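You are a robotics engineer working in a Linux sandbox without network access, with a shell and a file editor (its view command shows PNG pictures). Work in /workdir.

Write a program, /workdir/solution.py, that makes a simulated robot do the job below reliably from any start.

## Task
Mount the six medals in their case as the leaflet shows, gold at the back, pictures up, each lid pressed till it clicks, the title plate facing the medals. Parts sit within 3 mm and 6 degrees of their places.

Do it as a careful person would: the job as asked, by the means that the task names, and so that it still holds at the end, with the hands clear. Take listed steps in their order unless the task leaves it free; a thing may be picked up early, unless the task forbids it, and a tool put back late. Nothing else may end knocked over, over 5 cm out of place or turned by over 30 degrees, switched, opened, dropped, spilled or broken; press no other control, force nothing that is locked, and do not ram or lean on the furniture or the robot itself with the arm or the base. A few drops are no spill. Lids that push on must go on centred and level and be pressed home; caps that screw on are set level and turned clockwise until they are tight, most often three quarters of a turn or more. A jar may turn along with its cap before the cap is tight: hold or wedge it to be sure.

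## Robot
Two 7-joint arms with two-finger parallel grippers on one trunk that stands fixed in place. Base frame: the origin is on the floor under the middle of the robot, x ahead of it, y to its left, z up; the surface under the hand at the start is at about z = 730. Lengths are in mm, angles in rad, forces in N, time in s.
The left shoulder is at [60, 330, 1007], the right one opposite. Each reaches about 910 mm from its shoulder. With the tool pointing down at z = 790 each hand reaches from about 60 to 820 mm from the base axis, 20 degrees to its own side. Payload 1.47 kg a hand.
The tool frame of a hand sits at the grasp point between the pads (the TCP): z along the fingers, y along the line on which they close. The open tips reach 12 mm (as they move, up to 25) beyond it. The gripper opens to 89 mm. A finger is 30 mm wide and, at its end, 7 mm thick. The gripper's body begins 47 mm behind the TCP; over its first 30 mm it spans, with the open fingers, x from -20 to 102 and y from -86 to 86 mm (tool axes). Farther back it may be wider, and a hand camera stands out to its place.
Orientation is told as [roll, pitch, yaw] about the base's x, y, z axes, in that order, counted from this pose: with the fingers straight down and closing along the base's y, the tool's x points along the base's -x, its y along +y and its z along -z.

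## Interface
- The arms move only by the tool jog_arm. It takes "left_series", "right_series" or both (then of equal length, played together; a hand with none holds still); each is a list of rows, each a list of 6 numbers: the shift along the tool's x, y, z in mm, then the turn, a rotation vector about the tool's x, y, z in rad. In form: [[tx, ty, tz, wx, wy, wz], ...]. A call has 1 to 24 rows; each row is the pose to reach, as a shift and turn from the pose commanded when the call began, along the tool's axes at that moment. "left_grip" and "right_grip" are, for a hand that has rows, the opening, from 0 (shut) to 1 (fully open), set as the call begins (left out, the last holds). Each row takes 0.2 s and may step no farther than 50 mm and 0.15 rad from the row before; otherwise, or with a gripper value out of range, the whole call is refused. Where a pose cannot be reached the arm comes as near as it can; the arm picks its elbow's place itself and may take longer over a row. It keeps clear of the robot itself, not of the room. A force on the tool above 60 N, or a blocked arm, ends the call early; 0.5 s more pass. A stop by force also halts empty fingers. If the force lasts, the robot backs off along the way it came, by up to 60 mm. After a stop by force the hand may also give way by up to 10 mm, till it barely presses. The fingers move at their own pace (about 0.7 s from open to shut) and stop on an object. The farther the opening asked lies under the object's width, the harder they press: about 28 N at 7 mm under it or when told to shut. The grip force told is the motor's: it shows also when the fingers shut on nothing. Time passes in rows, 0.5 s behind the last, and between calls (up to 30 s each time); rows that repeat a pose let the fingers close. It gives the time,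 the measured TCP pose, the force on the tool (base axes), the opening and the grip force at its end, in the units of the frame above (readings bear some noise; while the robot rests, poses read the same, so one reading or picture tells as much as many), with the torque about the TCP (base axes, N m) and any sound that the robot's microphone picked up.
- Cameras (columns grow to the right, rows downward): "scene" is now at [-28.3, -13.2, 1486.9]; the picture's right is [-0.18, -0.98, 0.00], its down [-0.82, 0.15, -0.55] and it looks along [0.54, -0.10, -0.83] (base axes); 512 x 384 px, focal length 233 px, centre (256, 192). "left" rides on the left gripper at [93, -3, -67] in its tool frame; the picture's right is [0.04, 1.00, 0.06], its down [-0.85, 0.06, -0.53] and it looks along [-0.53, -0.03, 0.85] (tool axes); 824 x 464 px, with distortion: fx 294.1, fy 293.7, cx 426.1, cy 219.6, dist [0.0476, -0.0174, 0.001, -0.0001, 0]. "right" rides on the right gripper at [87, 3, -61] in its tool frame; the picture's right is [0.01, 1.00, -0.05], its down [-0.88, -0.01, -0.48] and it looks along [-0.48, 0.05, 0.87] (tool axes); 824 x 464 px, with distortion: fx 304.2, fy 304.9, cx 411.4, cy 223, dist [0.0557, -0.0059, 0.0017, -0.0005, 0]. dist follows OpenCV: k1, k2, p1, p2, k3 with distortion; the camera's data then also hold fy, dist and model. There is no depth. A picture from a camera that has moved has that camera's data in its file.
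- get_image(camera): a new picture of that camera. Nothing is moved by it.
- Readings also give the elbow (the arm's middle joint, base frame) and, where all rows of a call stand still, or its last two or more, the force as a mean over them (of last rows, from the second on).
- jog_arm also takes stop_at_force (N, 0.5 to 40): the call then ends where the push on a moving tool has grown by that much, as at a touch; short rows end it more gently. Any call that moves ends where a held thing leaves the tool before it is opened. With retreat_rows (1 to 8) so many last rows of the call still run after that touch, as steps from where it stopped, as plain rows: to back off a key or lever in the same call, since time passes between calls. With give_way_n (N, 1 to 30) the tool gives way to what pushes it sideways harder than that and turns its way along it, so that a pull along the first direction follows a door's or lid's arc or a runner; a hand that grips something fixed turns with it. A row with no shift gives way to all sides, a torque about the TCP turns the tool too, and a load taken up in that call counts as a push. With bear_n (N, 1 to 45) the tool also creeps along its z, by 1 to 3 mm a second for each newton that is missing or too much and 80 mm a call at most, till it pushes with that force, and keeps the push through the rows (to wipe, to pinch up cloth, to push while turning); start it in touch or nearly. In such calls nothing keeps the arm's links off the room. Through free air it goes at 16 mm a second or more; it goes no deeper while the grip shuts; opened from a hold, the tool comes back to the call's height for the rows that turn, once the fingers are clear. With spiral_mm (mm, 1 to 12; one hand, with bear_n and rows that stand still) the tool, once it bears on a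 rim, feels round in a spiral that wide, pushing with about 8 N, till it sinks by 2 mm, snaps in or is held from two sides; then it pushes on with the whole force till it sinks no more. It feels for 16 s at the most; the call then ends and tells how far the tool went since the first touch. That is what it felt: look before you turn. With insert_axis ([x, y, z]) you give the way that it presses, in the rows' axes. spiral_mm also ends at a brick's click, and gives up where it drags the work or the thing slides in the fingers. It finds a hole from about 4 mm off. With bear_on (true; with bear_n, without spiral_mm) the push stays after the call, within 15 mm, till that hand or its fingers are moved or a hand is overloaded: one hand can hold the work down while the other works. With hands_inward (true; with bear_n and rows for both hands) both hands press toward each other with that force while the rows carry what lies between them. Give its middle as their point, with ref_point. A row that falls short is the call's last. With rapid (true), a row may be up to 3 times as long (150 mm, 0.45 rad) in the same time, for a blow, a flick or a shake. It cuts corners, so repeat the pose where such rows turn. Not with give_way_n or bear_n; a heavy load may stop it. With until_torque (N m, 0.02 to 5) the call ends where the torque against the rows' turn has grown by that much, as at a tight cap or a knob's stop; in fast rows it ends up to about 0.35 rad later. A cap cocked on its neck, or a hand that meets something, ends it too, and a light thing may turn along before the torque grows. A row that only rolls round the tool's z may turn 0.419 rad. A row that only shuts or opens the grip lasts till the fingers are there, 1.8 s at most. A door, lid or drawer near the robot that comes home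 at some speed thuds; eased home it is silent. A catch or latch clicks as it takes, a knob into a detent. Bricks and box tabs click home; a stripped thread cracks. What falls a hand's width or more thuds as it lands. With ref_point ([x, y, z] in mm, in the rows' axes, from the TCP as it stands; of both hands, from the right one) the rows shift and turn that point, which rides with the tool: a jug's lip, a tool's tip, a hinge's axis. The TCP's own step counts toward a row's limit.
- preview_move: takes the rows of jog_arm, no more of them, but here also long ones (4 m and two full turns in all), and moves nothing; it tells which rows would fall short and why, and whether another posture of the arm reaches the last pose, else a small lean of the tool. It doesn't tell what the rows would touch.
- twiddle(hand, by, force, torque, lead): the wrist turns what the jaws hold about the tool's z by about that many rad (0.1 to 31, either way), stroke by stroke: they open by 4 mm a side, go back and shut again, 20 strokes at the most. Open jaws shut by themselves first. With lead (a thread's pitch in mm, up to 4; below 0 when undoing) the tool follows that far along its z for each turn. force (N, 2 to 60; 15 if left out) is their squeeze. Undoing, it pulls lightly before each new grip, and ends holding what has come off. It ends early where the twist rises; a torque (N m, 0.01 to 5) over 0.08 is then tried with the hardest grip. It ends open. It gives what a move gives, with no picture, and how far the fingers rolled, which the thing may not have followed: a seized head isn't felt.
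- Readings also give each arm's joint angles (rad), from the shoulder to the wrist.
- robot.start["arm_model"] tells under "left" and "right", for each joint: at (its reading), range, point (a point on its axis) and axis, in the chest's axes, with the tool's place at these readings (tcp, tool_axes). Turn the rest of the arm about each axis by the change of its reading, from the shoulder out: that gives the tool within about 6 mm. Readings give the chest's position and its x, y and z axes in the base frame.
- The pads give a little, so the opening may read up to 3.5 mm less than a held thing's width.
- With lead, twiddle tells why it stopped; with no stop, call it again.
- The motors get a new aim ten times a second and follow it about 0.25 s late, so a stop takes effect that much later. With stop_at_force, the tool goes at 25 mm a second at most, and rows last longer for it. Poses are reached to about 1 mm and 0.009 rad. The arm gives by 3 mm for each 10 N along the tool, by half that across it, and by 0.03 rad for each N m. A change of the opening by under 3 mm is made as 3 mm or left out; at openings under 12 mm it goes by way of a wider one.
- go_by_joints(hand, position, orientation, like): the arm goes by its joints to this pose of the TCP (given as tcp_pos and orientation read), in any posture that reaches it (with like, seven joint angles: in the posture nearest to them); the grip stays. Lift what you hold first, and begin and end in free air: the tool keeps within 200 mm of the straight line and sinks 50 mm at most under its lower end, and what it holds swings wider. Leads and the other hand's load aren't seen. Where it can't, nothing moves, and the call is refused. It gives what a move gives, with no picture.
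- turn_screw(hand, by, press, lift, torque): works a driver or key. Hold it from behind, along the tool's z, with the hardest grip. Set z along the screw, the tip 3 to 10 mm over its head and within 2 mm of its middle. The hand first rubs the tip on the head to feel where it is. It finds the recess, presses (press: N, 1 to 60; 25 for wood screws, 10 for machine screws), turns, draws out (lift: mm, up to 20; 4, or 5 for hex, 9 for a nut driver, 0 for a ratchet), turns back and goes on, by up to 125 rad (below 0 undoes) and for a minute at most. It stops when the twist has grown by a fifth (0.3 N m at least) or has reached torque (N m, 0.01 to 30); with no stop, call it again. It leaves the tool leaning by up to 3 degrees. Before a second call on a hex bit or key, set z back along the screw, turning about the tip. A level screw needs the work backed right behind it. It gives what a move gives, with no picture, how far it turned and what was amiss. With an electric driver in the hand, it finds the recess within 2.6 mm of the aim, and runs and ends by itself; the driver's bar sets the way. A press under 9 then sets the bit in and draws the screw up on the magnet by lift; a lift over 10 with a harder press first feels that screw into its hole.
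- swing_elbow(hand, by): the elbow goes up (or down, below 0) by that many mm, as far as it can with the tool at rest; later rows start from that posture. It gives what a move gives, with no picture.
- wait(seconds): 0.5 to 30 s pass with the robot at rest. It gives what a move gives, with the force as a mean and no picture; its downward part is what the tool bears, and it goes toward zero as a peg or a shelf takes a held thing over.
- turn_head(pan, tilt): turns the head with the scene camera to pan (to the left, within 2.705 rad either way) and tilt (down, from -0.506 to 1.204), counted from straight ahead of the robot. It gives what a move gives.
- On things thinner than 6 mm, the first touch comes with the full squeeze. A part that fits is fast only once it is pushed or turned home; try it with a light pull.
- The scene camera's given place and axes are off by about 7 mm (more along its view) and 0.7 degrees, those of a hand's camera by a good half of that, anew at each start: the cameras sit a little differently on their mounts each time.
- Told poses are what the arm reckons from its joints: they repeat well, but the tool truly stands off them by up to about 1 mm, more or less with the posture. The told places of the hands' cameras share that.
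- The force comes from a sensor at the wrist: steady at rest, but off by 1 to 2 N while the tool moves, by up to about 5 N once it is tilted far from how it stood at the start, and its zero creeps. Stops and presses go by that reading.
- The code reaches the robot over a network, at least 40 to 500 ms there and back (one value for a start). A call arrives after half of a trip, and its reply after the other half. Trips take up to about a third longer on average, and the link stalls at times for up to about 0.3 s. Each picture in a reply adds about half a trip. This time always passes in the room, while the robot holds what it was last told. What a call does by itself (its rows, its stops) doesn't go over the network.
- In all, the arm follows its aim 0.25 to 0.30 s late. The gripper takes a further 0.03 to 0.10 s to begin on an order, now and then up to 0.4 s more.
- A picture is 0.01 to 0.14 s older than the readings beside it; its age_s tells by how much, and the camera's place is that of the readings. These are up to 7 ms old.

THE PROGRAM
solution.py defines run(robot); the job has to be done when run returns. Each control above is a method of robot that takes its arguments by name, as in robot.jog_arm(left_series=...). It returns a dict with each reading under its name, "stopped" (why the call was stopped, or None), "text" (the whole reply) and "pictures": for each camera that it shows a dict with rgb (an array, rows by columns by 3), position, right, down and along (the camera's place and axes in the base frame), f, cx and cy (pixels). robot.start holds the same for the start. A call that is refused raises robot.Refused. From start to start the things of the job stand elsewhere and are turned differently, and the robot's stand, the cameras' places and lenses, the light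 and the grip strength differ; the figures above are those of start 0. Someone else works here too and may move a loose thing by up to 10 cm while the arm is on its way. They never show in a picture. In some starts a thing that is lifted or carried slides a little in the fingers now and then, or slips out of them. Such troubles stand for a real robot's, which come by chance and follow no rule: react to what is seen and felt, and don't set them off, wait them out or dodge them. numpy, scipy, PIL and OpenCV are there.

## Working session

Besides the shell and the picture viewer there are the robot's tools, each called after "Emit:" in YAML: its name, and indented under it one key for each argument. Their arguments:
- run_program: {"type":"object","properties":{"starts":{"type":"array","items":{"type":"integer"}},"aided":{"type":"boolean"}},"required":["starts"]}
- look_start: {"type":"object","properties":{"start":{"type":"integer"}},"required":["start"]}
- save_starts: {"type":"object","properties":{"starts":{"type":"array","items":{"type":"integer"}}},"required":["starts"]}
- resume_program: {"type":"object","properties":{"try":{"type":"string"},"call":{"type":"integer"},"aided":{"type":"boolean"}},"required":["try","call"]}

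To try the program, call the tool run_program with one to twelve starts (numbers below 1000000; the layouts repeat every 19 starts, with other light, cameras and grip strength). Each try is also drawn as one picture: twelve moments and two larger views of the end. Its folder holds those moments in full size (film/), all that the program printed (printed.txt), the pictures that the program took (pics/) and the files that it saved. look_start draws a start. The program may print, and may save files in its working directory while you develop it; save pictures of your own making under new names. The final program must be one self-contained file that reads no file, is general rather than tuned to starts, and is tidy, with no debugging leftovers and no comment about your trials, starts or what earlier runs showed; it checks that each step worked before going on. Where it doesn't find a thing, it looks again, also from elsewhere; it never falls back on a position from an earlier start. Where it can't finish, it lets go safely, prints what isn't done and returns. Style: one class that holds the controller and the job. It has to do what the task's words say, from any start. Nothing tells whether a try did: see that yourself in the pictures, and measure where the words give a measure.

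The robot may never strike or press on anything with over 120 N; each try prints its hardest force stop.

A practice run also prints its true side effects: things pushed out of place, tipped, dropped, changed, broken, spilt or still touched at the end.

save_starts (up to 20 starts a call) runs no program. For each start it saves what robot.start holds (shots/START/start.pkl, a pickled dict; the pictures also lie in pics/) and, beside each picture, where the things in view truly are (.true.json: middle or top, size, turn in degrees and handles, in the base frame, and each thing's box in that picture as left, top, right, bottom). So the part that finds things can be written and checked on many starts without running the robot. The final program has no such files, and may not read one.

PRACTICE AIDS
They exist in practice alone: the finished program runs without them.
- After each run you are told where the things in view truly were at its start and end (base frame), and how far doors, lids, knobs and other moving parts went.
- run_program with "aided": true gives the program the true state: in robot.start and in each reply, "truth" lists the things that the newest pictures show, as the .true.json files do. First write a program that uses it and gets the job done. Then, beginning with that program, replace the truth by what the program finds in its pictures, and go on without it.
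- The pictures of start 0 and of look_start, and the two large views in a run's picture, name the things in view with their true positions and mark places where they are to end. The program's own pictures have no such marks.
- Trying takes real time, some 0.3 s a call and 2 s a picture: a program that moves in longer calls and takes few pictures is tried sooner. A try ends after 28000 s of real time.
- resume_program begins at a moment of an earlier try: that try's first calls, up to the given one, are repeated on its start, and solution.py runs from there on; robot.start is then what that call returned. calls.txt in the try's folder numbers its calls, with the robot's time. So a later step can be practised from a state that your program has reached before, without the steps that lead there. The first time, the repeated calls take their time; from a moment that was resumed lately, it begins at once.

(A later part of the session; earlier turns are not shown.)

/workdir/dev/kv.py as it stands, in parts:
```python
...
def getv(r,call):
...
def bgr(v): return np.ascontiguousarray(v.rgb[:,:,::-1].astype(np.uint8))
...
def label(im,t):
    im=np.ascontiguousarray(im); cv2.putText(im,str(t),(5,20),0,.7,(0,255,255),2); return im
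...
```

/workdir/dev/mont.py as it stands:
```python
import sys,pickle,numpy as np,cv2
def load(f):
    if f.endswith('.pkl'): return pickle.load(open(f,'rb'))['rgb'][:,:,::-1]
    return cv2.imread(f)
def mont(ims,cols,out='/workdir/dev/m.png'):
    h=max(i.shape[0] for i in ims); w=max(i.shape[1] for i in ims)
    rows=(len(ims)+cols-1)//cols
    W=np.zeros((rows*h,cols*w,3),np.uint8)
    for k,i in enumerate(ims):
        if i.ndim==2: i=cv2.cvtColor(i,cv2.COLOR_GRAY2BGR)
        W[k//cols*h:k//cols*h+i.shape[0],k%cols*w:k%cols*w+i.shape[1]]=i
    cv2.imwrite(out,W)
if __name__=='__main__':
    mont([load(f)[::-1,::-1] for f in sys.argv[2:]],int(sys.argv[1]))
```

```bash
cd /workdir/dev && sed -n 430,900p p2_job.py; cat p9_debug.py; cat build.sh
```

```text
    def pick(self, part, plan):
        self.use(plan.hand)
        width, height = 2 * part.radius, HEIGHT[part.kind] * self.scale
        opening = width + np.clip(10 + self.finger_room(part, plan.pose[3]), 5, 12)
        self.travel(lifted(plan.pose, 40.0), opening=opening, rest=1)
        self.move(lifted(plan.pose, 20.0), stop_at_force=6.0)
        found = fit_part([self.look()], part.kind, part.size, self.scale, [*part.centre, *part.slant],
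                         [3, 3, 0.3, 0.02, 0.02])
        shift = found.values[:3] - part.centre
        log("pick", self.hand.name, plan.pose, "pitch", plan.pitch, "yaw", plan.yaw, "cost", plan.cost, plan.risk, plan.hole or plan.end[:3], "shift", shift, found.score)  #dbg
        part.tried.append(plan.pose[3])
        if found.score < 0.45 or np.linalg.norm(shift) > 4:
            raise RuntimeError("a part was no longer where it had been")
        goal, centre, support = shifted(plan.pose, shift), found.values[:3], self.support_of(part)
        if support:
            self.land(lifted(goal, support[0] - tip_height(goal, opening)), 4.0)
            ground = self.tips
            log("  felt", ground - support[0], support[1], ground + support[1] + height / 2 - centre[2], self.readings[self.hand.name + "_elbow"][2])  #dbg
            if abs(ground - support[0]) > 2.5:
                raise RuntimeError("the fingers did not come down beside a part")
            error = ground + support[1] + height / 2 - centre[2]
            goal, centre = lifted(goal, error), centre + error * UP
        else:
            ground = self.tips if self.land(goal, 0.5) else self.tips - 10
        goal = lifted(goal, max(ground - 0.6 - tip_height(goal, width), 0))
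        self.move(goal)
        self.grip(width - 9)
        log("  gripped", self.opening - width, self.readings[self.hand.name + "_gripper_force"], self.readings[self.hand.name + "_force"], (self.pose - goal)[:3])  #dbg
        if not self.holds(width):
            raise RuntimeError("the fingers did not get hold of a part")
        self.forget(part)
        self.held = SimpleNamespace(part=part, width=width, height=height, source=goal,
                                    centre=(centre - goal[:3]) @ axes_of(goal), up=UP @ tool_axes(0.0, plan.pitch))
        self.move(lifted(goal, 14.0), np.r_[lifted(goal, 28.0)[:4], plan.pitch, 0.0], step=7.0, rest=0)

    def let_go(self):
        self.grip(max(self.opening + 7, 14))
        self.held = None
        self.jog(lifted(self.aim, 25.0), step=8.0)

    def set_down(self, pose):
        """Takes what the hand holds to that pose if it can, lowers it till it rests, and lets go."""
        with suppress(RuntimeError):
            self.travel(lifted(pose, 25.0), 50.0 + self.held.height / 3, rest=1)
        if self.holds(self.held.width):
            self.land(lifted(self.aim, pose[2] - self.aim[2]), 15.0)
        self.let_go()

    def measure_held(self, view):
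        """Notes how the part sits between the fingers; gives a medal's turn."""
        held, axes = self.held, axes_of(view.pose)
        what = ([view], held.part.kind, held.part.size, self.scale)
        start = np.r_[from_tool(view.pose, held.centre), np.cross(UP, axes @ held.up)[:2]]
        found = fit_part(*what, start, [4, 4, 0.1, 0.2, 0.2], (16, 10, 6, 4))
        if held.part.kind in METALS:
            ray = unit(found.values[:3] - view.eye)
            centre = view.eye + ray * (ray @ (start[:3] - view.eye))
        else:
            found = fit_part(*what, found.values, [3, 3, 3, 0.2, 0.2], (4, 3))
            centre = found.values[:3]
        log("  held", (centre - start[:3]) @ axes, found.values[3:] - [0, 0, self.case[3]], found.score)  #dbg
        if not self.holds(held.width) or found.score < 0.45 or np.linalg.norm(found.values[3:5]) > 0.3:
            raise RuntimeError("a part did not sit well between the fingers")
        held.centre, held.up = (centre - view.pose[:3]) @ axes, part_axes(found.values)[:, 2] @ axes
        return found.values[5]

    def holes_for(self, part):
        below = {"capsule": 0, "lid": 2}.get(part.kind, 1)
        return [(metal, part.size) for metal in METALS
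                if len(self.stacks[metal, part.size]) == below and (below != 1 or metal == part.kind)]

    def mouth(self, kind, hole):
        """The middle of the rim that a part of this kind has to pass."""
        return hole_centre(self.case, hole, 0.0 if kind == "capsule" else HEIGHT["capsule"] - HOLE_DEPTH)

    def lane_to(self, hole):
        """Points that lead to a hole between the two rows, over none of the other holes."""
        side = np.sign((self.aim[:3] - self.case[:3]) @ about_z(self.case[3])[:, 1])
        if side * HOLE_Y[hole[1]] > 50:
            return [on_case(self.case, HOLE_X[hole[0]], side * 130.0)]
        lane = np.mean(list(HOLE_X.values()))
        return [on_case(self.case, lane, y) for y in (side * 130.0, HOLE_Y[hole[1]] + side * 20.0)]

    def insert(self, plan):
        """Brings the held part down into its seat."""
        held, kind = self.held, self.held.part.kind
        self.travel(lifted(plan.end, 18.0), via=self.lane_to(plan.hole), rest=3)
        for nudge in [np.zeros(3), np.zeros(3), *(0.8 * ring(4)[0])]:
            view = self.look()
            turn = self.measure_held(view)
            height = self.measure_case(view, self.case)[2] - self.case[2]
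            mouth = self.mouth(kind, plan.hole) + height * UP + nudge
            yaw = self.aim[3] + wrapped(self.case[3] - turn) * (kind in METALS)
            level = np.arctan2(held.up[0], -held.up[2])
            pitch = level if abs(level - plan.pitch) > 0.05 else plan.pitch
            goal = pose_for(mouth, held.centre - held.up * held.height / 2, yaw, pitch)
            self.land(lifted(goal, max(mouth[2] - tip_height(goal, held.width), 0)), 7.0, 2.5)
            for force in (7.0, 0.0):
                log("  landed", kind, plan.hole, (goal - self.pose)[:3], "tips", self.tips - mouth[2], self.readings[self.hand.name + "_force"])  #dbg
                if goal[2] - self.pose[2] > 1.8 or (kind != "lid" and self.tips - mouth[2] < 1.2):
                    return
                if force:
                    self.push(8.0, force)
            self.move(lifted(self.aim, 10.0), rest=3)
        raise RuntimeError("a part did not go into its seat")

    def pinch(self, point, width, yaw, turn=0.0):
        """Shuts the finger tips to `width` round a point, which centres what lies there, and turns them."""
        pose = leaning(self.hand, point, width, yaw)
        self.travel(lifted(pose, 20.0), opening=width + 18)
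        self.move(pose, stop_at_force=4.0)
        self.grip(width)
        self.move(np.r_[point + about_z(turn) @ (pose[:3] - point), pose[3] + turn, pose[4:]], rest=1)
        self.let_go()

    def secure(self, kind, hole):
        """Makes sure that a part lies in its seat, a medal upright; centres or turns it where not."""
        seat = hole_centre(self.case, hole, SEAT_HEIGHT[kind] + HEIGHT[kind] / 2 - HOLE_DEPTH)
        ahead = bearing(self.hand, seat) + self.hand.side * WRIST_RANGE[0]
        for attempt in range(5):
            found = fit_part([self.look()], kind, hole[1], self.scale, [*seat, 0, 0], [2, 2, 1, 0.1, 0.1],
                             floor=self.case[2])
            log("  seated?", kind, hole, found.values[:3] - seat, found.values[3:] - [0, 0, self.case[3]], found.score)  #dbg
            seated = (found.score > 0.5 and np.linalg.norm(found.values[:3] - seat) < 3.5
                      and np.linalg.norm(found.values[3:5]) < 0.09)
            turn = wrapped(self.case[3] - found.values[5]) * (kind in METALS)
            if seated and (abs(turn) < 0.07 or attempt == 4):
                return
            log("NOT SEATED")  #dbg
            if seated:
                turn = np.clip(turn, -0.8, 0.8)
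                yaw = ahead + self.hand.side * max(-self.hand.side * turn, 0)
                self.pinch(hole_centre(self.case, hole, 0.6), 2 * CAPSULE_RADIUS[hole[1]] * self.scale - 4, yaw, turn)
            elif attempt < 4:
                yaws = ahead + self.hand.side * (attempt % 2) * np.array([1.4, 1.0, 0.6])
                yaw = next((yaw for yaw in yaws if reaches(self.hand, leaning(self.hand, seat, 40.0, yaw))), ahead)
                self.pinch(self.mouth(kind, hole) + 0.8 * UP, 2 * radius_of(kind, hole[1]) * self.scale + 0.5, yaw)
        raise RuntimeError("a part did not settle in its seat")

    def press(self, hole):
        """Presses the middle of a lid with shut fingers, harder and harder, till it clicks."""
        top = hole_centre(self.case, hole, SEAT_HEIGHT["lid"] + HEIGHT["lid"] - HOLE_DEPTH)
        pose = leaning(self.hand, top, 0.0, self.aim[3])
        self.travel(lifted(pose, 22.0), 45.0, opening=0.0, rest=4)
        self.land(lifted(pose, 2.0), 6.0)
        log("  lid top", self.tips - top[2], self.opening, self.clicked)  #dbg
        for force in (12, 20, 30, 45):
            if not self.clicked:
                self.jog(rest=8, bear_n=force, insert_axis=(-UP @ axes_of(self.aim)).tolist())
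                log("  pressed", force, self.tips - top[2], self.readings[self.hand.name + "_force"], self.clicked)  #dbg
        if self.clicked:
            self.closed.add(hole)
        self.jog(lifted(self.aim, 35.0), step=10.0, rest=1)
        self.aim = self.pose

    def close_lids(self):
        """Presses once more each lid that has not clicked."""
        for hole in sorted(set(HOLES) - self.closed):
            self.use_nearer_hand(hole_centre(self.case, hole))
            self.find_case()
            self.clicked = False
            self.press(hole)
        return True

    def mount(self, part):
        plan = self.plan(part)
        self.pick(part, plan)
        if not plan.hole:
            self.set_down(plan.end)
            part.centre, part.tried = np.r_[from_tool(self.aim, plan.offset)[:2], self.mat + 8], []
            self.loose.append(part)
            return
        self.clicked = False
        try:
            self.insert(plan)
        except RuntimeError:
            log("TROUBLE in insert", traceback.format_exc()[-200:])  #dbg
            fell_on_seat = apart(from_tool(self.aim, plan.offset), hole_centre(self.case, plan.hole)) < 6
            if self.holds(self.held.width) or not fell_on_seat:
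                raise
        self.let_go()
        self.secure(part.kind, plan.hole)
        self.stacks[plan.hole].append(part.kind)
        if part.kind == "lid":
            self.press(plan.hole)

    def lacking(self, kind):
        return [hole for hole in HOLES if kind not in self.stacks[hole] and (kind not in METALS or hole[0] == kind)]

    def mount_next(self, kind):
        """Deals with one loose part of this kind; tells whether all are mounted."""
        parts = [part for part in self.loose if part.kind == kind and self.holes_for(part)]
        if parts:
            part = min(parts, key=lambda p: apart(p.centre, self.aim) + 1000 * len(p.tried)
                       + 400 * (self.nearer_hand(p.centre) is not self.hand) + 800 * (p.score < 0.65))
            self.inspect(part)
            if part.kind == kind and self.holes_for(part):
                self.mount(part)
        elif self.lacking(kind):
            log("TROUBLE none known", kind)  #dbg
            self.mishaps += 1
            for hand in sorted(self.hands, key=lambda hand: hand is not self.hand):
                self.survey(hand)
        return not self.lacking(kind)

    # The title plate.

    def find_plate(self):
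        """Notes the middle and the turn of the plate that stands on the mat."""
        places = [self.on_mat(x, y) for x, y in ((-140, 0), (-90, 200), (-90, -200))]
        for ground in places if self.plate is None else [np.r_[self.plate[:2], self.mat], *places]:
            self.use_nearer_hand(ground)
            views = [self.look_at(ground, 260.0, yaw + 0.2 * (self.mishaps % 3), pitch)
                     for yaw, pitch in ((0.0, -0.2), (0.0, 0.35), (1.4, 0.0))]
            rough = search_plate(views, ground, self.board)
            if rough is not None:
                found = fit_plate(views, self.scale, rough, [3, 3, 0.3, 0, 0.02, 0.05], (4, 3), self.mat + 12)
                log("plate", found.values, found.score)  #dbg
                if found.score > 0.5:
                    self.plate = found.values * [1, 1, 1, 0, 0, 1]
                    return
        raise RuntimeError("the title plate was not found")

    def read_plate(self):
        """Looks at both faces of the plate, and counts its turn from the lettered one."""
        yaw = wrapped(2 * self.plate[5]) / 2 + self.hand.side * np.pi / 2
        details = []
        for side in (1, -1):
            beside = self.plate[:3] + part_axes(self.plate) @ [side * 85.0, 0.0, 58.0] + about_z(yaw) @ [60.0, 0, 0]
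            details.append(lettering(self.look_from(np.r_[beside, yaw, 0.0, 0.0], opening=30.0), self.plate, self.scale))
        if max(details) < 2 * min(details) + 0.004:
            raise RuntimeError("the title plate's lettering could not be made out")
        self.plate[5] += np.pi * np.argmax(details)

    def plan_plate(self, plate, foot, most_lean):
        """The most upright grip with which a hand can set the plate on a point, facing forward, or None."""
        axes, half = part_axes(plate), PLATE_HALF * self.scale
        ways = product(np.arange(-2, 7) * 0.15, (0.0, 14.0, -14.0, 28.0, -28.0), {0.0, most_lean})
        for pitch, along, lean in sorted(ways, key=lambda way: 3 * abs(way[0]) + abs(way[1]) / 25 + 15 * way[2]):
            plans = []
            for hand, quarter in product(self.hands, (1, -1)):
                pose = unwound(hand, pose_for(plate[:3] + axes @ [0.0, along, -half[2]],
                                              hold_point(4.0, pitch, PROTRUSION["plate"]),
                                              plate[5] + quarter * np.pi / 2, pitch))
                plan = SimpleNamespace(hand=hand, lean=lean, width=2 * half[0], height=2 * half[2], source=pose,
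                                       centre=(plate[:3] - pose[:3]) @ axes_of(pose), axes=axes_of(pose).T @ axes)
                plan.end = plate_pose(hand, plan, foot, self.case[3] + np.pi, lean)
                if reaches(hand, pose) and reaches(hand, plan.end):
                    plans.append(plan)
            if plans:
                return min(plans, key=lambda p: max(wrist_turn(p.hand, p.source), wrist_turn(p.hand, p.end)))
        return None

    def pick_plate(self, plan):
        self.use(plan.hand)
        self.travel(lifted(plan.source, 40.0), 55.0, opening=30.0, rest=3)
        self.raise_elbow()
        found = fit_plate([self.look()], self.scale, self.plate, [3, 3, 0, 0, 0.02, 0.03], floor=self.mat + 12)
        shift = found.values - self.plate
        log("pick plate", self.hand.name, plan.source, plan.end, plan.lean, shift, found.score)  #dbg
        if found.score < 0.4:
            raise RuntimeError("the title plate was no longer where it had been")
        plan.source = pose_for(found.values[:3], plan.centre, plan.source[3] + shift[5], plan.source[4])
        self.move(lifted(plan.source, 30.0), plan.source, stop_at_force=4.0, opening=18.0)
        self.grip(0.0)
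        log("  gripped", self.opening, self.readings[self.hand.name + "_gripper_force"], self.readings[self.hand.name + "_force"], self.pose - plan.source)  #dbg
        if not self.holds(plan.width):
            raise RuntimeError("the fingers did not get hold of the title plate")
        self.held = plan
        self.move(lifted(self.aim, 18.0), step=4.0, rest=0)

    def measure_plate(self, view):
        """Notes how the plate sits between the fingers, in whose plane it may have slid."""
        held, axes = self.held, axes_of(view.pose)
        outline = plate_model(self.scale, 0.0)

        def slid(values):
            return held.centre + held.axes @ values[:3], held.axes @ turned(values[3:])

        def model(values, view):
            centre, plate_axes = slid(values)
            normal, _, up = (axes @ plate_axes).T
            return outline(np.r_[from_tool(view.pose, centre), np.cross(UP, up)[:2], np.arctan2(*normal[1::-1])], view)

        stages = [("plate", reach) for reach in (12, 8, 4, 2)] + [(None, 1.5)]
        found = fit(model, [view], np.zeros(6), [0.3, 3, 3, 0.1, 0.003, 0.003], stages)
        log("  held plate", found.values, found.score)  #dbg
        if not self.holds(held.width):
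            raise RuntimeError("the title plate left the fingers")
        if found.score > 0.4:
            held.centre, held.axes = slid(found.values)

    def insert_plate(self):
        held = self.held
        self.travel(lifted(held.end, 12.0), 58.0, [on_case(self.case, -90.0, 0.0)], rest=3)
        for nudge in [np.zeros(3), np.zeros(3), *(0.45 * ring(6)[0]), *([0.6, 1.4, 0] * ring(8)[0])]:
            view = self.look()
            self.measure_plate(view)
            case = self.measure_case(view, self.case)
            goal = plate_pose(self.hand, held, on_case(case, *(SLOT + nudge)), case[3] + np.pi, held.lean)
            self.land(goal, 14.0)
            log("  landed plate", goal - self.pose, self.readings[self.hand.name + "_force"], self.readings[self.hand.name + "_torque"])  #dbg
            if goal[2] - self.pose[2] > 2.5:
                self.push(12.0, 8.0)
                log("  pushed plate", goal - self.pose, self.readings[self.hand.name + "_force"])  #dbg
            if goal[2] - self.pose[2] > 5:
                self.let_go()
                return
            self.move(lifted(self.aim, 10.0), rest=3)
        raise RuntimeError("the title plate did not go into its slot")

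    def plate_is_seated(self):
        seat = np.r_[on_case(self.case, SLOT[0], 0.0, PLATE_SEAT_HEIGHT), 0.0, 0.0, self.case[3] + np.pi]
        view = self.look_at(seat[:3], 190.0, 0.0, -0.15)
        found = fit_plate([view], self.scale, seat, [0.5, 2, 2, 0.05, 0.02, 0.02], (6, 4), seat[2] - 6)
        log("  plate seated?", found.values - seat, found.score, lettering(view, found.values, self.scale))  #dbg
        return found.score > 0.4 and np.linalg.norm((found.values - seat)[:3]) < 3

    def mount_plate(self):
        """Puts the plate in its slot, or first turns it round on the mat; tells whether it is in."""
        self.find_plate()
        self.read_plate()
        slot = on_case(self.case, *SLOT)
        plan = self.plan_plate(self.plate, slot, 0.03)
        if plan:
            self.pick_plate(plan)
            self.insert_plate()
            self.plate_mounted = self.plate_is_seated()
            return self.plate_mounted
        for x, y in product((-50.0, 10.0), (self.hand.side * 210.0, -self.hand.side * 210.0)):
            stood = np.r_[self.on_mat(x, y, PLATE_HALF[2]), 0.0, 0.0, self.case[3] + np.pi]
            plan = self.plan_plate(self.plate, self.on_mat(x, y), 0.0)
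            if plan and self.beside_case(stood[:3]) > 65 and self.plan_plate(stood, slot, 0.0):
                self.pick_plate(plan)
                self.set_down(plan.end)
                self.plate = stood
                return False
        raise RuntimeError("no hand reaches both the title plate and the slot")

    # The whole job.

    def release(self):
        """Puts back what the hand holds, and takes the hand away."""
        if self.held and self.holds(self.held.width):
            self.set_down(self.held.source)
        elif not self.parked:
            self.let_go()

    def recover(self):
        """Frees the hand, finds the case again and looks round the place of a mishap."""
        if self.hand.mounts: self.look()  #dbg
        self.release()
        place = self.aim
        self.park()
        if self.hand.error is not None:
            self.find_case()
            target = np.r_[place[:2], self.mat]
            self.note(self.discs_in(self.look_at(target, 260.0, 0.4 * (self.mishaps % 3), 0.2), target, (150, 170)))

    def persist(self, attempts, step, *arguments):
        """Repeats a step till it tells that it is done; tells whether it got there."""
        troubled = False
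        for _ in range(attempts):
            try:
                if troubled:
                    self.recover()
                troubled = False
                if step(*arguments):
                    return True
            except self.troubles as trouble:
                print(f"Looking again, because {str(trouble)[:120]}")
                log("TROUBLE", trouble, "" if isinstance(trouble, RuntimeError) else traceback.format_exc())  #dbg
                self.mishaps += 1
                troubled = True
        return False

    def report(self):
        left = [f"{kind} of the {SIZES[size]} {metal} place" for metal, size in HOLES
                for kind in ("capsule", "medal", "lid")[len(self.stacks[metal, size]):]]
        left += [f"click of the {SIZES[size]} {metal} lid" for metal, size in HOLES
                 if "lid" in self.stacks[metal, size] and (metal, size) not in self.closed]
        left += [] if self.plate_mounted else ["title plate"]
        print("Not done: " + ", ".join(left) if left else "The medals and the title plate are mounted.")

    def run(self):
        steps = [(3, self.spot_case)]
        for hand in self.hands:
            steps += [(4, self.calibrate, hand), (3, self.survey, hand)]
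        steps += [(3, self.note_obstacles), *((24, self.mount_next, kind) for kind in ("capsule", *METALS, "lid")),
                  (3, self.close_lids), (7, self.mount_plate)]
        for step in steps:
            if not self.persist(*step):
                break
        with suppress(*self.troubles):
            self.release()
        with suppress(*self.troubles):
            self.park()
        self.report()


def run(robot):
    MedalMounter(robot).run()


import pickle, copy, traceback, time as _time
np.set_printoptions(suppress=True, precision=3, linewidth=250)
_LOG = []; _KEPT = []; _STATE = SimpleNamespace(calls=0, t=0.0, cost={})
def _fmt(a):
    if isinstance(a, (float, np.floating)): return f"{a:.2f}"
    if isinstance(a, np.ndarray) and a.ndim == 1: return "[" + " ".join(f"{v:.2f}" if i < 3 else f"{v:.3f}" for i, v in enumerate(a)) + "]"
    if isinstance(a, tuple): return "(" + " ".join(map(_fmt, a)) + ")"
    if isinstance(a, SimpleNamespace): return "{" + " ".join(f"{k}={_fmt(v)}" for k, v in vars(a).items() if k not in ("view", "hand")) + "}"
    return str(a)
def log(*a): _LOG.append(f"{_STATE.calls:4d} " + " ".join(map(_fmt, a)))
def extra(r):
    return [l for l in r.get("text", "").split("\n") if not l.startswith(("left_", "right_", "time", "chest", "head", "left joints", "right joints"))]
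def keep(job, view):
    state = copy.deepcopy({k: v for k, v in vars(job).items() if k not in ("robot", "readings", "troubles")})
    v = {k: v for k, v in vars(view).items() if k not in ("rgb", "layers", "free")}
    _KEPT.append((_STATE.calls, job.hand.name, v, job.opening, state))
_SEEN = []
def _truth(r):
    t = r.get("truth")
    if not t: return
    try:
        for th in (t.get("things", sum([v["things"] if isinstance(v, dict) else v for v in t.values() if isinstance(v, (list, dict))], [])) if isinstance(t, dict) else t):
            c = np.array(th.get("centre") or th.get("top"), float)
            if not any(n == th["name"] and np.linalg.norm(c - o) < 2.5 and abs(k - th["tilt"]) < 4 for n, o, k in _SEEN):
                _SEEN.append((th["name"], c, th["tilt"])); log("      TRUE", th["name"], c.tolist(), th["yaw"], th["tilt"])
    except Exception as e:
        if len(_LOG) < 50: log("truth?", repr(e), str(t)[:300])
class _Proxy:
    def __init__(s, r): s._r = r; s.start = r.start; s.Refused = r.Refused
    def __getattr__(s, n):
        def call(**k):
            t = _time.time(); r = getattr(s._r, n)(**k); _STATE.calls += 1; _STATE.cost[n] = round(_STATE.cost.get(n, 0) + _time.time() - t, 1)
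            if n != "get_image":
                e = [l[:200] for l in extra(r) if "as much as was asked" not in l and "mean" not in l and "stops so far" not in l and not l.startswith("truth")]
                if e: log("      <" + n + ">", e)
                _STATE.t = r.get("time", _STATE.t)
            _truth(r)
            return r
        return call
def run(robot):
    t = _time.time()
    try: MedalMounter(_Proxy(robot)).run()
    except Exception: log(traceback.format_exc()); print(traceback.format_exc()[-600:])
    print("calls", _STATE.calls, "sim", _STATE.t, "real", round(_time.time() - t), "cpu", round(_time.process_time()), _STATE.cost)
    open("log.txt", "w").write("\n".join(_LOG) + "\n"); pickle.dump(_KEPT, open("kept.pkl", "wb"))
#!/bin/sh
# build.sh [final]
cd /workdir/dev
if [ "$1" = final ]; then cat p1_vision.py p2_job.py | grep -v '#dbg$' > ../solution.py; else cat p1_vision.py p2_job.py p9_debug.py > ../solution.py; fi
cat p1_vision.py p2_job.py p9_debug.py > cur.py; python3 -m py_compile ../solution.py; rm -rf ../__pycache__; wc -l ../solution.py
```

```bash
cd /workdir/dev; cat kv.py; cat st.py; cat lg.sh; cat ed.py; ls; ls ..; ls ../tries 2>/dev/null | tail -30
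```

```text
"""kv.py RUN call call ... : montage of kept views (cropped round the fingers with -c)"""
import sys,glob,pickle,os
from cur import *
import cur
from mont import mont
def rundir(r): return glob.glob(f'/workdir/runs/{r}*')[0] if not os.path.isdir(f'/workdir/runs/{r}') else f'/workdir/runs/{r}'
_C={}
def kept(r):
    if r not in _C:
        d=rundir(r); K=pickle.load(open(d+'/kept.pkl','rb'))
        F=sorted([f for f in glob.glob(d+'/pics/*.png') if 'scene' not in f and '/000_' not in f],key=lambda f:int(os.path.basename(f).split('_')[0]))
        _C[r]={k[0]:(k,f) for k,f in zip(K,F)}
    return _C[r]
def getv(r,call):
    K=kept(r); call=max(c for c in K if c<=call); (c,name,v,op,state),f=K[call]
    rgb=cv2.imread(f)[:,:,::-1].astype(np.float32)
    view=SimpleNamespace(**v,rgb=rgb,layers={},free=np.pad(np.ones(np.subtract(rgb.shape[:2],8),np.uint8),4))
    view=without(view,*(from_tool(view.pose,s) for s in finger_solids(op)))
    job=MedalMounter.__new__(MedalMounter); vars(job).update(copy.deepcopy(state)); job.readings={name+'_grip_width':op}
    job.hand=[h for h in job.hands if h.name==name][0]
    if 'board' not in state: job.board=job.case; job.held=job.hand.held; job.obstacles=[]; job.mishaps=0
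    return view,job,job.hand
def bgr(v): return np.ascontiguousarray(v.rgb[:,:,::-1].astype(np.uint8))
def crop(v,im,point,half=(110,130),k=2,pts=()):
    c=project(v,np.array(point,float)); M=np.array([[-k,0,k*(c[0]+half[1])],[0,-k,k*(c[1]+half[0])]])
    o=cv2.warpAffine(im,M,(int(2*half[1]*k),int(2*half[0]*k)),flags=cv2.INTER_CUBIC)
    for P,col in pts:
        for u in (project(v,P) if P.shape[1]==3 else P): cv2.circle(o,tuple(np.round(M@np.r_[u,1]).astype(int).tolist()),1,col,-1)
    return o
def label(im,t):
    im=np.ascontiguousarray(im); cv2.putText(im,str(t),(5,20),0,.7,(0,255,255),2); return im
if __name__=='__main__':
    a=sys.argv[1:]; c='-c' in a; a=[x for x in a if x!='-c']; ims=[]
    for n in a[1:]:
        v,j,h=getv(a[0],int(n))
        ims.append(label(crop(v,bgr(v),from_tool(v.pose,np.array([0,0,30.])),k=1.5) if c else bgr(v)[::-1,::-1],n))
    mont(ims,4 if c else 2)
"""st.py RUN: outliers and statistics of a batch"""
import sys,glob,re,numpy as np
np.set_printoptions(suppress=True,precision=2,linewidth=200)
num=lambda s:[float(x) for x in re.findall(r'-?\d+\.\d+',s)]
S={}
for d in sorted(glob.glob(f'/workdir/runs/{sys.argv[1]}_*'),key=lambda d:int(d.split('start')[1])):
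    s=d.split('start')[1]; kind=None; out=[]
    for l in open(d+'/log.txt'):
        w=l.split()
        if len(w)<2: continue
        if w[1]=='inspect':
            kind=w[2]; m=re.search(r'score=([\d.]+)',l)
            if m: S.setdefault('inspect '+kind,[]).append([float(m[1])])
        k='medal' if kind in('gold','silver') else kind
        if w[1]=='held' and w[2]!='plate':
            v=num(l); S.setdefault('held '+k,[]).append(v)
            if abs(v[0])>1.3 or abs(v[2])>1.3 or np.hypot(v[3],v[4])>.07 or v[6]<.6: out.append(f'{w[0]} held {k} {v[0]},{v[2]} tilt {np.hypot(v[3],v[4]):.2f} s{v[6]}')
        if w[1]=='seated?': S.setdefault('seated '+k,[]).append(num(l))
        if w[1]=='landed' and w[2]!='plate': v=num(l); S.setdefault('landed '+k,[]).append(v[:4])
        if w[1]=='felt': S.setdefault('felt',[]).append(num(l))
        if w[1]=='gripped' and len(num(l))==8: S.setdefault('gripped '+k,[]).append(num(l)[:2])
        if w[1]=='case': S.setdefault('case',[]).append(num(l))
        if w[1]=='pressed' and 'True' in l: S.setdefault('click',[]).append([float(w[2])])
        if w[1] in('TROUBLE','NOT'): out.append(' '.join(w)[:75])
    print(s,'; '.join(out))
if len(sys.argv)>2:
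    for k in sorted(S): a=np.array(S[k]); print(k,len(a),'lo',np.percentile(a,2,0),'hi',np.percentile(a,98,0))
#!/bin/sh
# lg.sh RUN from to
awk -v a=$2 -v b=$3 '$1>=a && $1<=b' /workdir/runs/$1/log.txt | grep -v -E "option|settle" | sed -e "s/; the commanded pose[^']*//" | cut -c1-${4:-210}
"""tiny editing helper: with edit('p2_job.py') as rep: rep(old,new)"""
import contextlib
@contextlib.contextmanager
def edit(f):
    box=[open(f).read()]
    def rep(a,b,to=None):
        s=box[0]; assert s.count(a)==1,(s.count(a),a)
        i=s.index(a); j=s.index(to,i) if to else i+len(a)
        box[0]=s[:i]+b+s[j:]
    yield rep
    open(f,'w').write(box[0])
ba.py
base.py
build.sh
cal_005_start1.pkl
cal_005_start16.pkl
cal_005_start9.pkl
cur.py
dims.py
ed.py
faces.pkl
geo.py
ident.pkl
kin.py
kv.py
lay.py
lg.sh
m.png
m1.png
mont.py
p1_v008.bak
p1_v009.bak
p1_v010.bak
p1_vision.py
p2_job.py
p2_v008.bak
p2_v009.bak
p2_v010.bak
p9_debug.py
pictures.txt
st.py
t1.py
t10.py
t11.py
t12.py
t13.py
t14.py
t15.py
t16.py
t17.py
t18.py
t19.py
t2.py
t20.py
t21.pkl
t21.py
t22.py
t23.py
t24.py
t25.py
t3.py
t4.py
t5.py
t6.py
t7.py
t8.py
t9.py
truth.py
zoom.py
dev
pics
runs
shots
solution.py
start0
```

```bash
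cd /workdir/dev && ./lg.sh 010_start2 95 160 220; echo ------; ./lg.sh 010_start11 350 385 220
```

```text
  95       TRUE medium capsule [321.0, 438.0, 772.0] -176.00 0
  96       TRUE medium capsule [540.0, 110.0, 781.0] 147.00 0
  97   held [0.51 -0.09 -0.05] [-0.00 0.00 -0.08] 0.89
  97   case [-0.03 -0.02 -0.75 0.000 0.000 0.001 0.000] 0.91
  98       TRUE medium capsule [540.0, 109.0, 765.0] 147.00 0
  99       TRUE medium capsule [540.0, 109.0, 759.0] 147.00 0
  99   landed capsule (gold 1) [-0.10 -0.29 2.46] tips -0.26 [0.5, -0.4, 0.4]
 100       TRUE medium capsule [540.0, 109.0, 756.0] 147.00 0
 102   seated? capsule (gold 1) [-0.09 0.28 -0.52] [0.00 0.00 -0.08] 0.95
 106 inspect capsule 1 [614.35 521.19 746.55] -> {kind=capsule size=1 radius=22.08 centre=[615.53 522.24 743.99] slant=[0.00 0.00] turn=0.00 score=0.83 tone=0.52 yellow=-0.18}
 109 pick left [615.53 522.24 764.17 0.663 0.000 0.000] pitch -0.00 yaw 0.08 cost 1.13 0.95 (silver 1) shift [-0.12 -0.13 -0.19] 0.92
 111       <jog_arm> ['left hand out of reach, approached as far as the arm can: row 1 (row 1: joint 1, 7 at its end (1 is at the shoulder); short by 3.0 mm and 0.017 rad)']
 111   felt 4.87 0.00 5.78 1194.90
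 111 TROUBLE the fingers did not come down beside a part 
 118   case [0.61 -0.11 0.07 0.000 0.000 -0.001 0.000] 0.88
 124 inspect capsule 1 [615.53 522.24 743.99] -> {kind=capsule size=1 radius=22.08 centre=[616.29 522.03 745.23] slant=[0.00 0.00] turn=0.00 score=0.88 tone=0.64 yellow=-0.17}
 129 pick left [616.29 522.03 765.42 0.662 0.000 0.000] pitch -0.00 yaw 0.08 cost 3.18 3.01 (silver 1) shift [-0.01 0.22 0.02] 0.90
 131   felt -2.87 0.00 -3.41 1162.00
 131 TROUBLE the fingers did not come down beside a part 
 138   case [-0.36 -0.06 0.36 -0.001 0.000 -0.002 0.001] 0.88
 146 inspect capsule 2 [646.42 -97.92 744.89] -> {kind=capsule size=2 radius=18.39 centre=[646.66 -97.41 744.62] slant=[-0.00 -0.00] turn=0.00 score=0.90 tone=0.60 yellow=-0.17}
 149 pick right [646.66 -97.41 765.56 0.047 0.000 0.000] pitch -0.00 yaw 0.08 cost 0.10 0.09 (gold 2) shift [-0.40 -0.15 -0.16] 0.89
 151   felt -0.36 0.00 -0.23 1119.20
 153   gripped -0.28 23.00 [0.0, 0.1, 0.0] [-0.16 -0.54 -0.47]
 154       TRUE small capsule [646.0, -98.0, 773.0] -6.00 0
 155       TRUE small capsule [544.0, 38.0, 779.0] -4.00 0
 156   held [-0.80 0.02 -0.31] [-0.00 -0.00 -0.08] 0.89
 156   case [0.56 0.62 -0.18 -0.002 0.000 -0.002 0.000] 0.91
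 157       TRUE small capsule [545.0, 39.0, 765.0] -4.00 0
 158       TRUE small capsule [545.0, 39.0, 759.0] -4.00 0
 158   landed capsule (gold 2) [-0.21 0.31 2.00] tips 0.02 [0.1, 0.2, 0.6]
 159       TRUE small capsule [545.0, 39.0, 756.0] -5.00 0
------
 350   pressed 20 0.74 [-6.0, -5.4, 19.9] False
 351       <jog_arm> ['heard: snap']
 351       TRUE large capsule [603.0, 76.0, 755.0] 88.00 0
 351   pressed 30 -0.43 [-10.2, -10.0, 30.4] True
 356 inspect lid 2 [765.36 -203.52 740.79] -> {kind=lid size=2 radius=19.75 centre=[766.32 -203.90 740.06] slant=[-0.00 0.01] turn=0.00 score=0.94 tone=-0.89 yellow=-0.22}
 359 pick right [772.30 -207.59 761.49 -0.553 -0.080 0.000] pitch -0.08 yaw 0.00 cost 0.59 0.00 (gold 2) shift [0.29 -0.18 0.19] 0.92
 361   felt 5.89 0.00 5.92 1056.90
 361 TROUBLE the fingers did not come down beside a part 
 368   case [0.71 0.29 -0.21 -0.001 0.000 -0.000 0.001] 0.83
 370  disc [677.98 -81.26 760.06] 21.60 0.97 (capsule 2 0.79) -44.88
 370  disc [883.98 -193.26 744.26] 12.35 0.85 None 137.53
 370  disc [880.98 -224.26 744.26] 11.32 0.67 None 134.42
 370  disc [846.98 -57.26 744.26] 13.37 0.66 None 101.06
 370  disc [878.98 -256.26 744.26] 13.37 0.54 None 132.29
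 374 inspect lid 0 [789.01 -260.99 740.69] -> {kind=lid size=0 radius=27.67 centre=[789.88 -261.74 740.00] slant=[-0.00 0.00] turn=0.00 score=0.88 tone=-0.82 yellow=-0.36}
 377 pick right [794.98 -263.42 760.28 -0.317 -0.160 0.000] pitch -0.16 yaw 0.15 cost 1.36 0.02 (gold 0) shift [-0.09 0.22 0.23] 0.89
 379   felt -0.26 0.00 -0.21 1058.10
 381   gripped -0.25 20.90 [0.4, 0.5, 0.2] [-0.08 0.09 0.31]
 382       TRUE large capsule lid [790.0, -261.0, 768.0] 90.00 0
 383       TRUE large capsule lid [678.0, 76.0, 784.0] 117.00 0
 384   held [0.09 0.01 -0.44] [-0.00 0.00 -0.00] 0.94
 384   case [-0.76 -0.30 -0.14 -0.001 0.000 -0.001 0.001] 0.82
 385       TRUE large capsule lid [679.0, 75.0, 771.0] 117.00 0
```

```bash
cd /workdir/dev && ./lg.sh 010_start18 175 262 200 | grep -v " disc "
```

```text
 183 inspect capsule 2 [382.86 369.53 747.78] -> {kind=capsule size=2 radius=18.60 centre=[379.85 374.38 734.38] slant=[0.00 -0.01] turn=0.00 score=0.88 tone=0.70 yellow=-0.11}
 186 pick left [379.85 374.38 755.22 0.628 0.000 0.000] pitch -0.00 yaw 0.00 cost 0.19 0.00 (silver 2) shift [0.31 -0.22 0.06] 0.86
 187   felt 10.58 0.00 10.84 1241.10
 187 TROUBLE the fingers did not come down beside a part 
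 194   case [-0.65 0.08 -0.76 -0.000 0.000 0.001 0.001] 0.89
 200 inspect capsule 2 [379.85 374.38 734.38] -> {kind=capsule size=2 radius=18.60 centre=[379.98 374.08 734.59] slant=[-0.00 -0.01] turn=0.00 score=0.87 tone=0.66 yellow=-0.11}
 203 pick left [379.98 374.08 755.42 1.587 0.000 0.000] pitch -0.00 yaw 0.00 cost 0.50 0.02 (silver 2) shift [0.20 -0.01 0.02] 0.90
 204   felt 10.55 0.00 10.65 1298.00
 204 TROUBLE the fingers did not come down beside a part 
 211   case [1.46 -0.13 0.62 0.001 0.000 0.001 0.000] 0.85
 217 inspect capsule 2 [379.98 374.08 734.59] -> {kind=capsule size=2 radius=18.60 centre=[379.86 374.16 734.57] slant=[0.00 -0.01] turn=0.00 score=0.86 tone=0.70 yellow=-0.07}
 220 pick left [379.86 374.16 755.41 2.547 0.000 0.000] pitch -0.00 yaw 0.00 cost 0.79 0.03 (silver 2) shift [0.35 0.18 -0.07] 0.80
 221   felt 10.63 0.00 10.84 1300.20
 221 TROUBLE the fingers did not come down beside a part 
 228   case [-0.60 -0.22 0.42 -0.001 0.000 0.000 -0.000] 0.87
 234 inspect capsule 2 [379.86 374.16 734.57] -> {kind=capsule size=2 radius=18.60 centre=[379.68 374.29 734.68] slant=[-0.00 -0.01] turn=0.00 score=0.86 tone=0.74 yellow=-0.07}
 237 pick left [379.68 374.29 755.51 1.108 0.000 0.000] pitch -0.00 yaw 0.00 cost 1.87 1.54 (silver 2) shift [0.31 -0.19 -0.07] 0.87
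 238   felt 10.85 0.00 10.94 1286.90
 238 TROUBLE the fingers did not come down beside a part 
 245   case [-0.94 0.42 -0.66 0.000 0.000 0.001 0.001] 0.89
 251 inspect capsule 2 [379.68 374.29 734.68] -> {kind=capsule size=2 radius=18.60 centre=[379.76 374.20 734.59] slant=[-0.00 -0.00] turn=0.00 score=0.86 tone=0.75 yellow=-0.11}
 254 pick left [379.76 374.20 755.42 3.107 0.000 0.000] pitch -0.00 yaw 0.00 cost 2.11 1.18 (silver 2) shift [0.29 0.10 0.05] 0.70
 256   felt -0.62 0.00 -0.55 1297.00
 258   gripped -0.71 20.40 [0.2, -0.1, -0.5] [-0.25 0.20 0.08]
 259       TRUE small capsule [380.0, 374.0, 762.0] 53.00 0
 260       TRUE small capsule [563.0, 123.0, 795.0] -117.00 1
 261       TRUE small capsule [536.0, -89.0, 783.0] -125.00 1
 262   held [-0.26 -0.06 1.04] [-0.01 0.02 -0.00] 0.73
 262   case [-0.06 -0.21 -0.99 -0.001 0.000 0.002 0.000] 0.89
```

```bash
cd /workdir/dev && python3 - <<'E'
from kv import *
ims=[]
for r,c in (('010_start18',183),('010_start18',186),('010_start11',359),('010_start11',362),('010_start2',129),('010_start2',132)):
    v,j,h=getv(r,c); ims.append(label(bgr(v)[::-1,::-1],f'{r} {c}'))
mont(ims,2)
E
grep -n -E "^ *(36[0-2]|13[0-2])[ .:]" ../runs/010_start11/calls.txt | cut -c1-300; grep -n -E "^ *(12[7-9]|13[0-2])[ .:]" ../runs/010_start2/calls.txt | cut -c1-300
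```

```text
130:130 248.0 s get_image
131:131 250.3 s jog_arm
132:132 252.4 s jog_arm
360:360 635.8 s jog_arm
361:361 637.2 s jog_arm
362:362 637.2 s get_image
127:127 268.7 s jog_arm
128:128 270.7 s jog_arm
129:129 271.1 s get_image
130:130 273.6 s jog_arm
131:131 276.2 s jog_arm
132:132 276.5 s get_image
```

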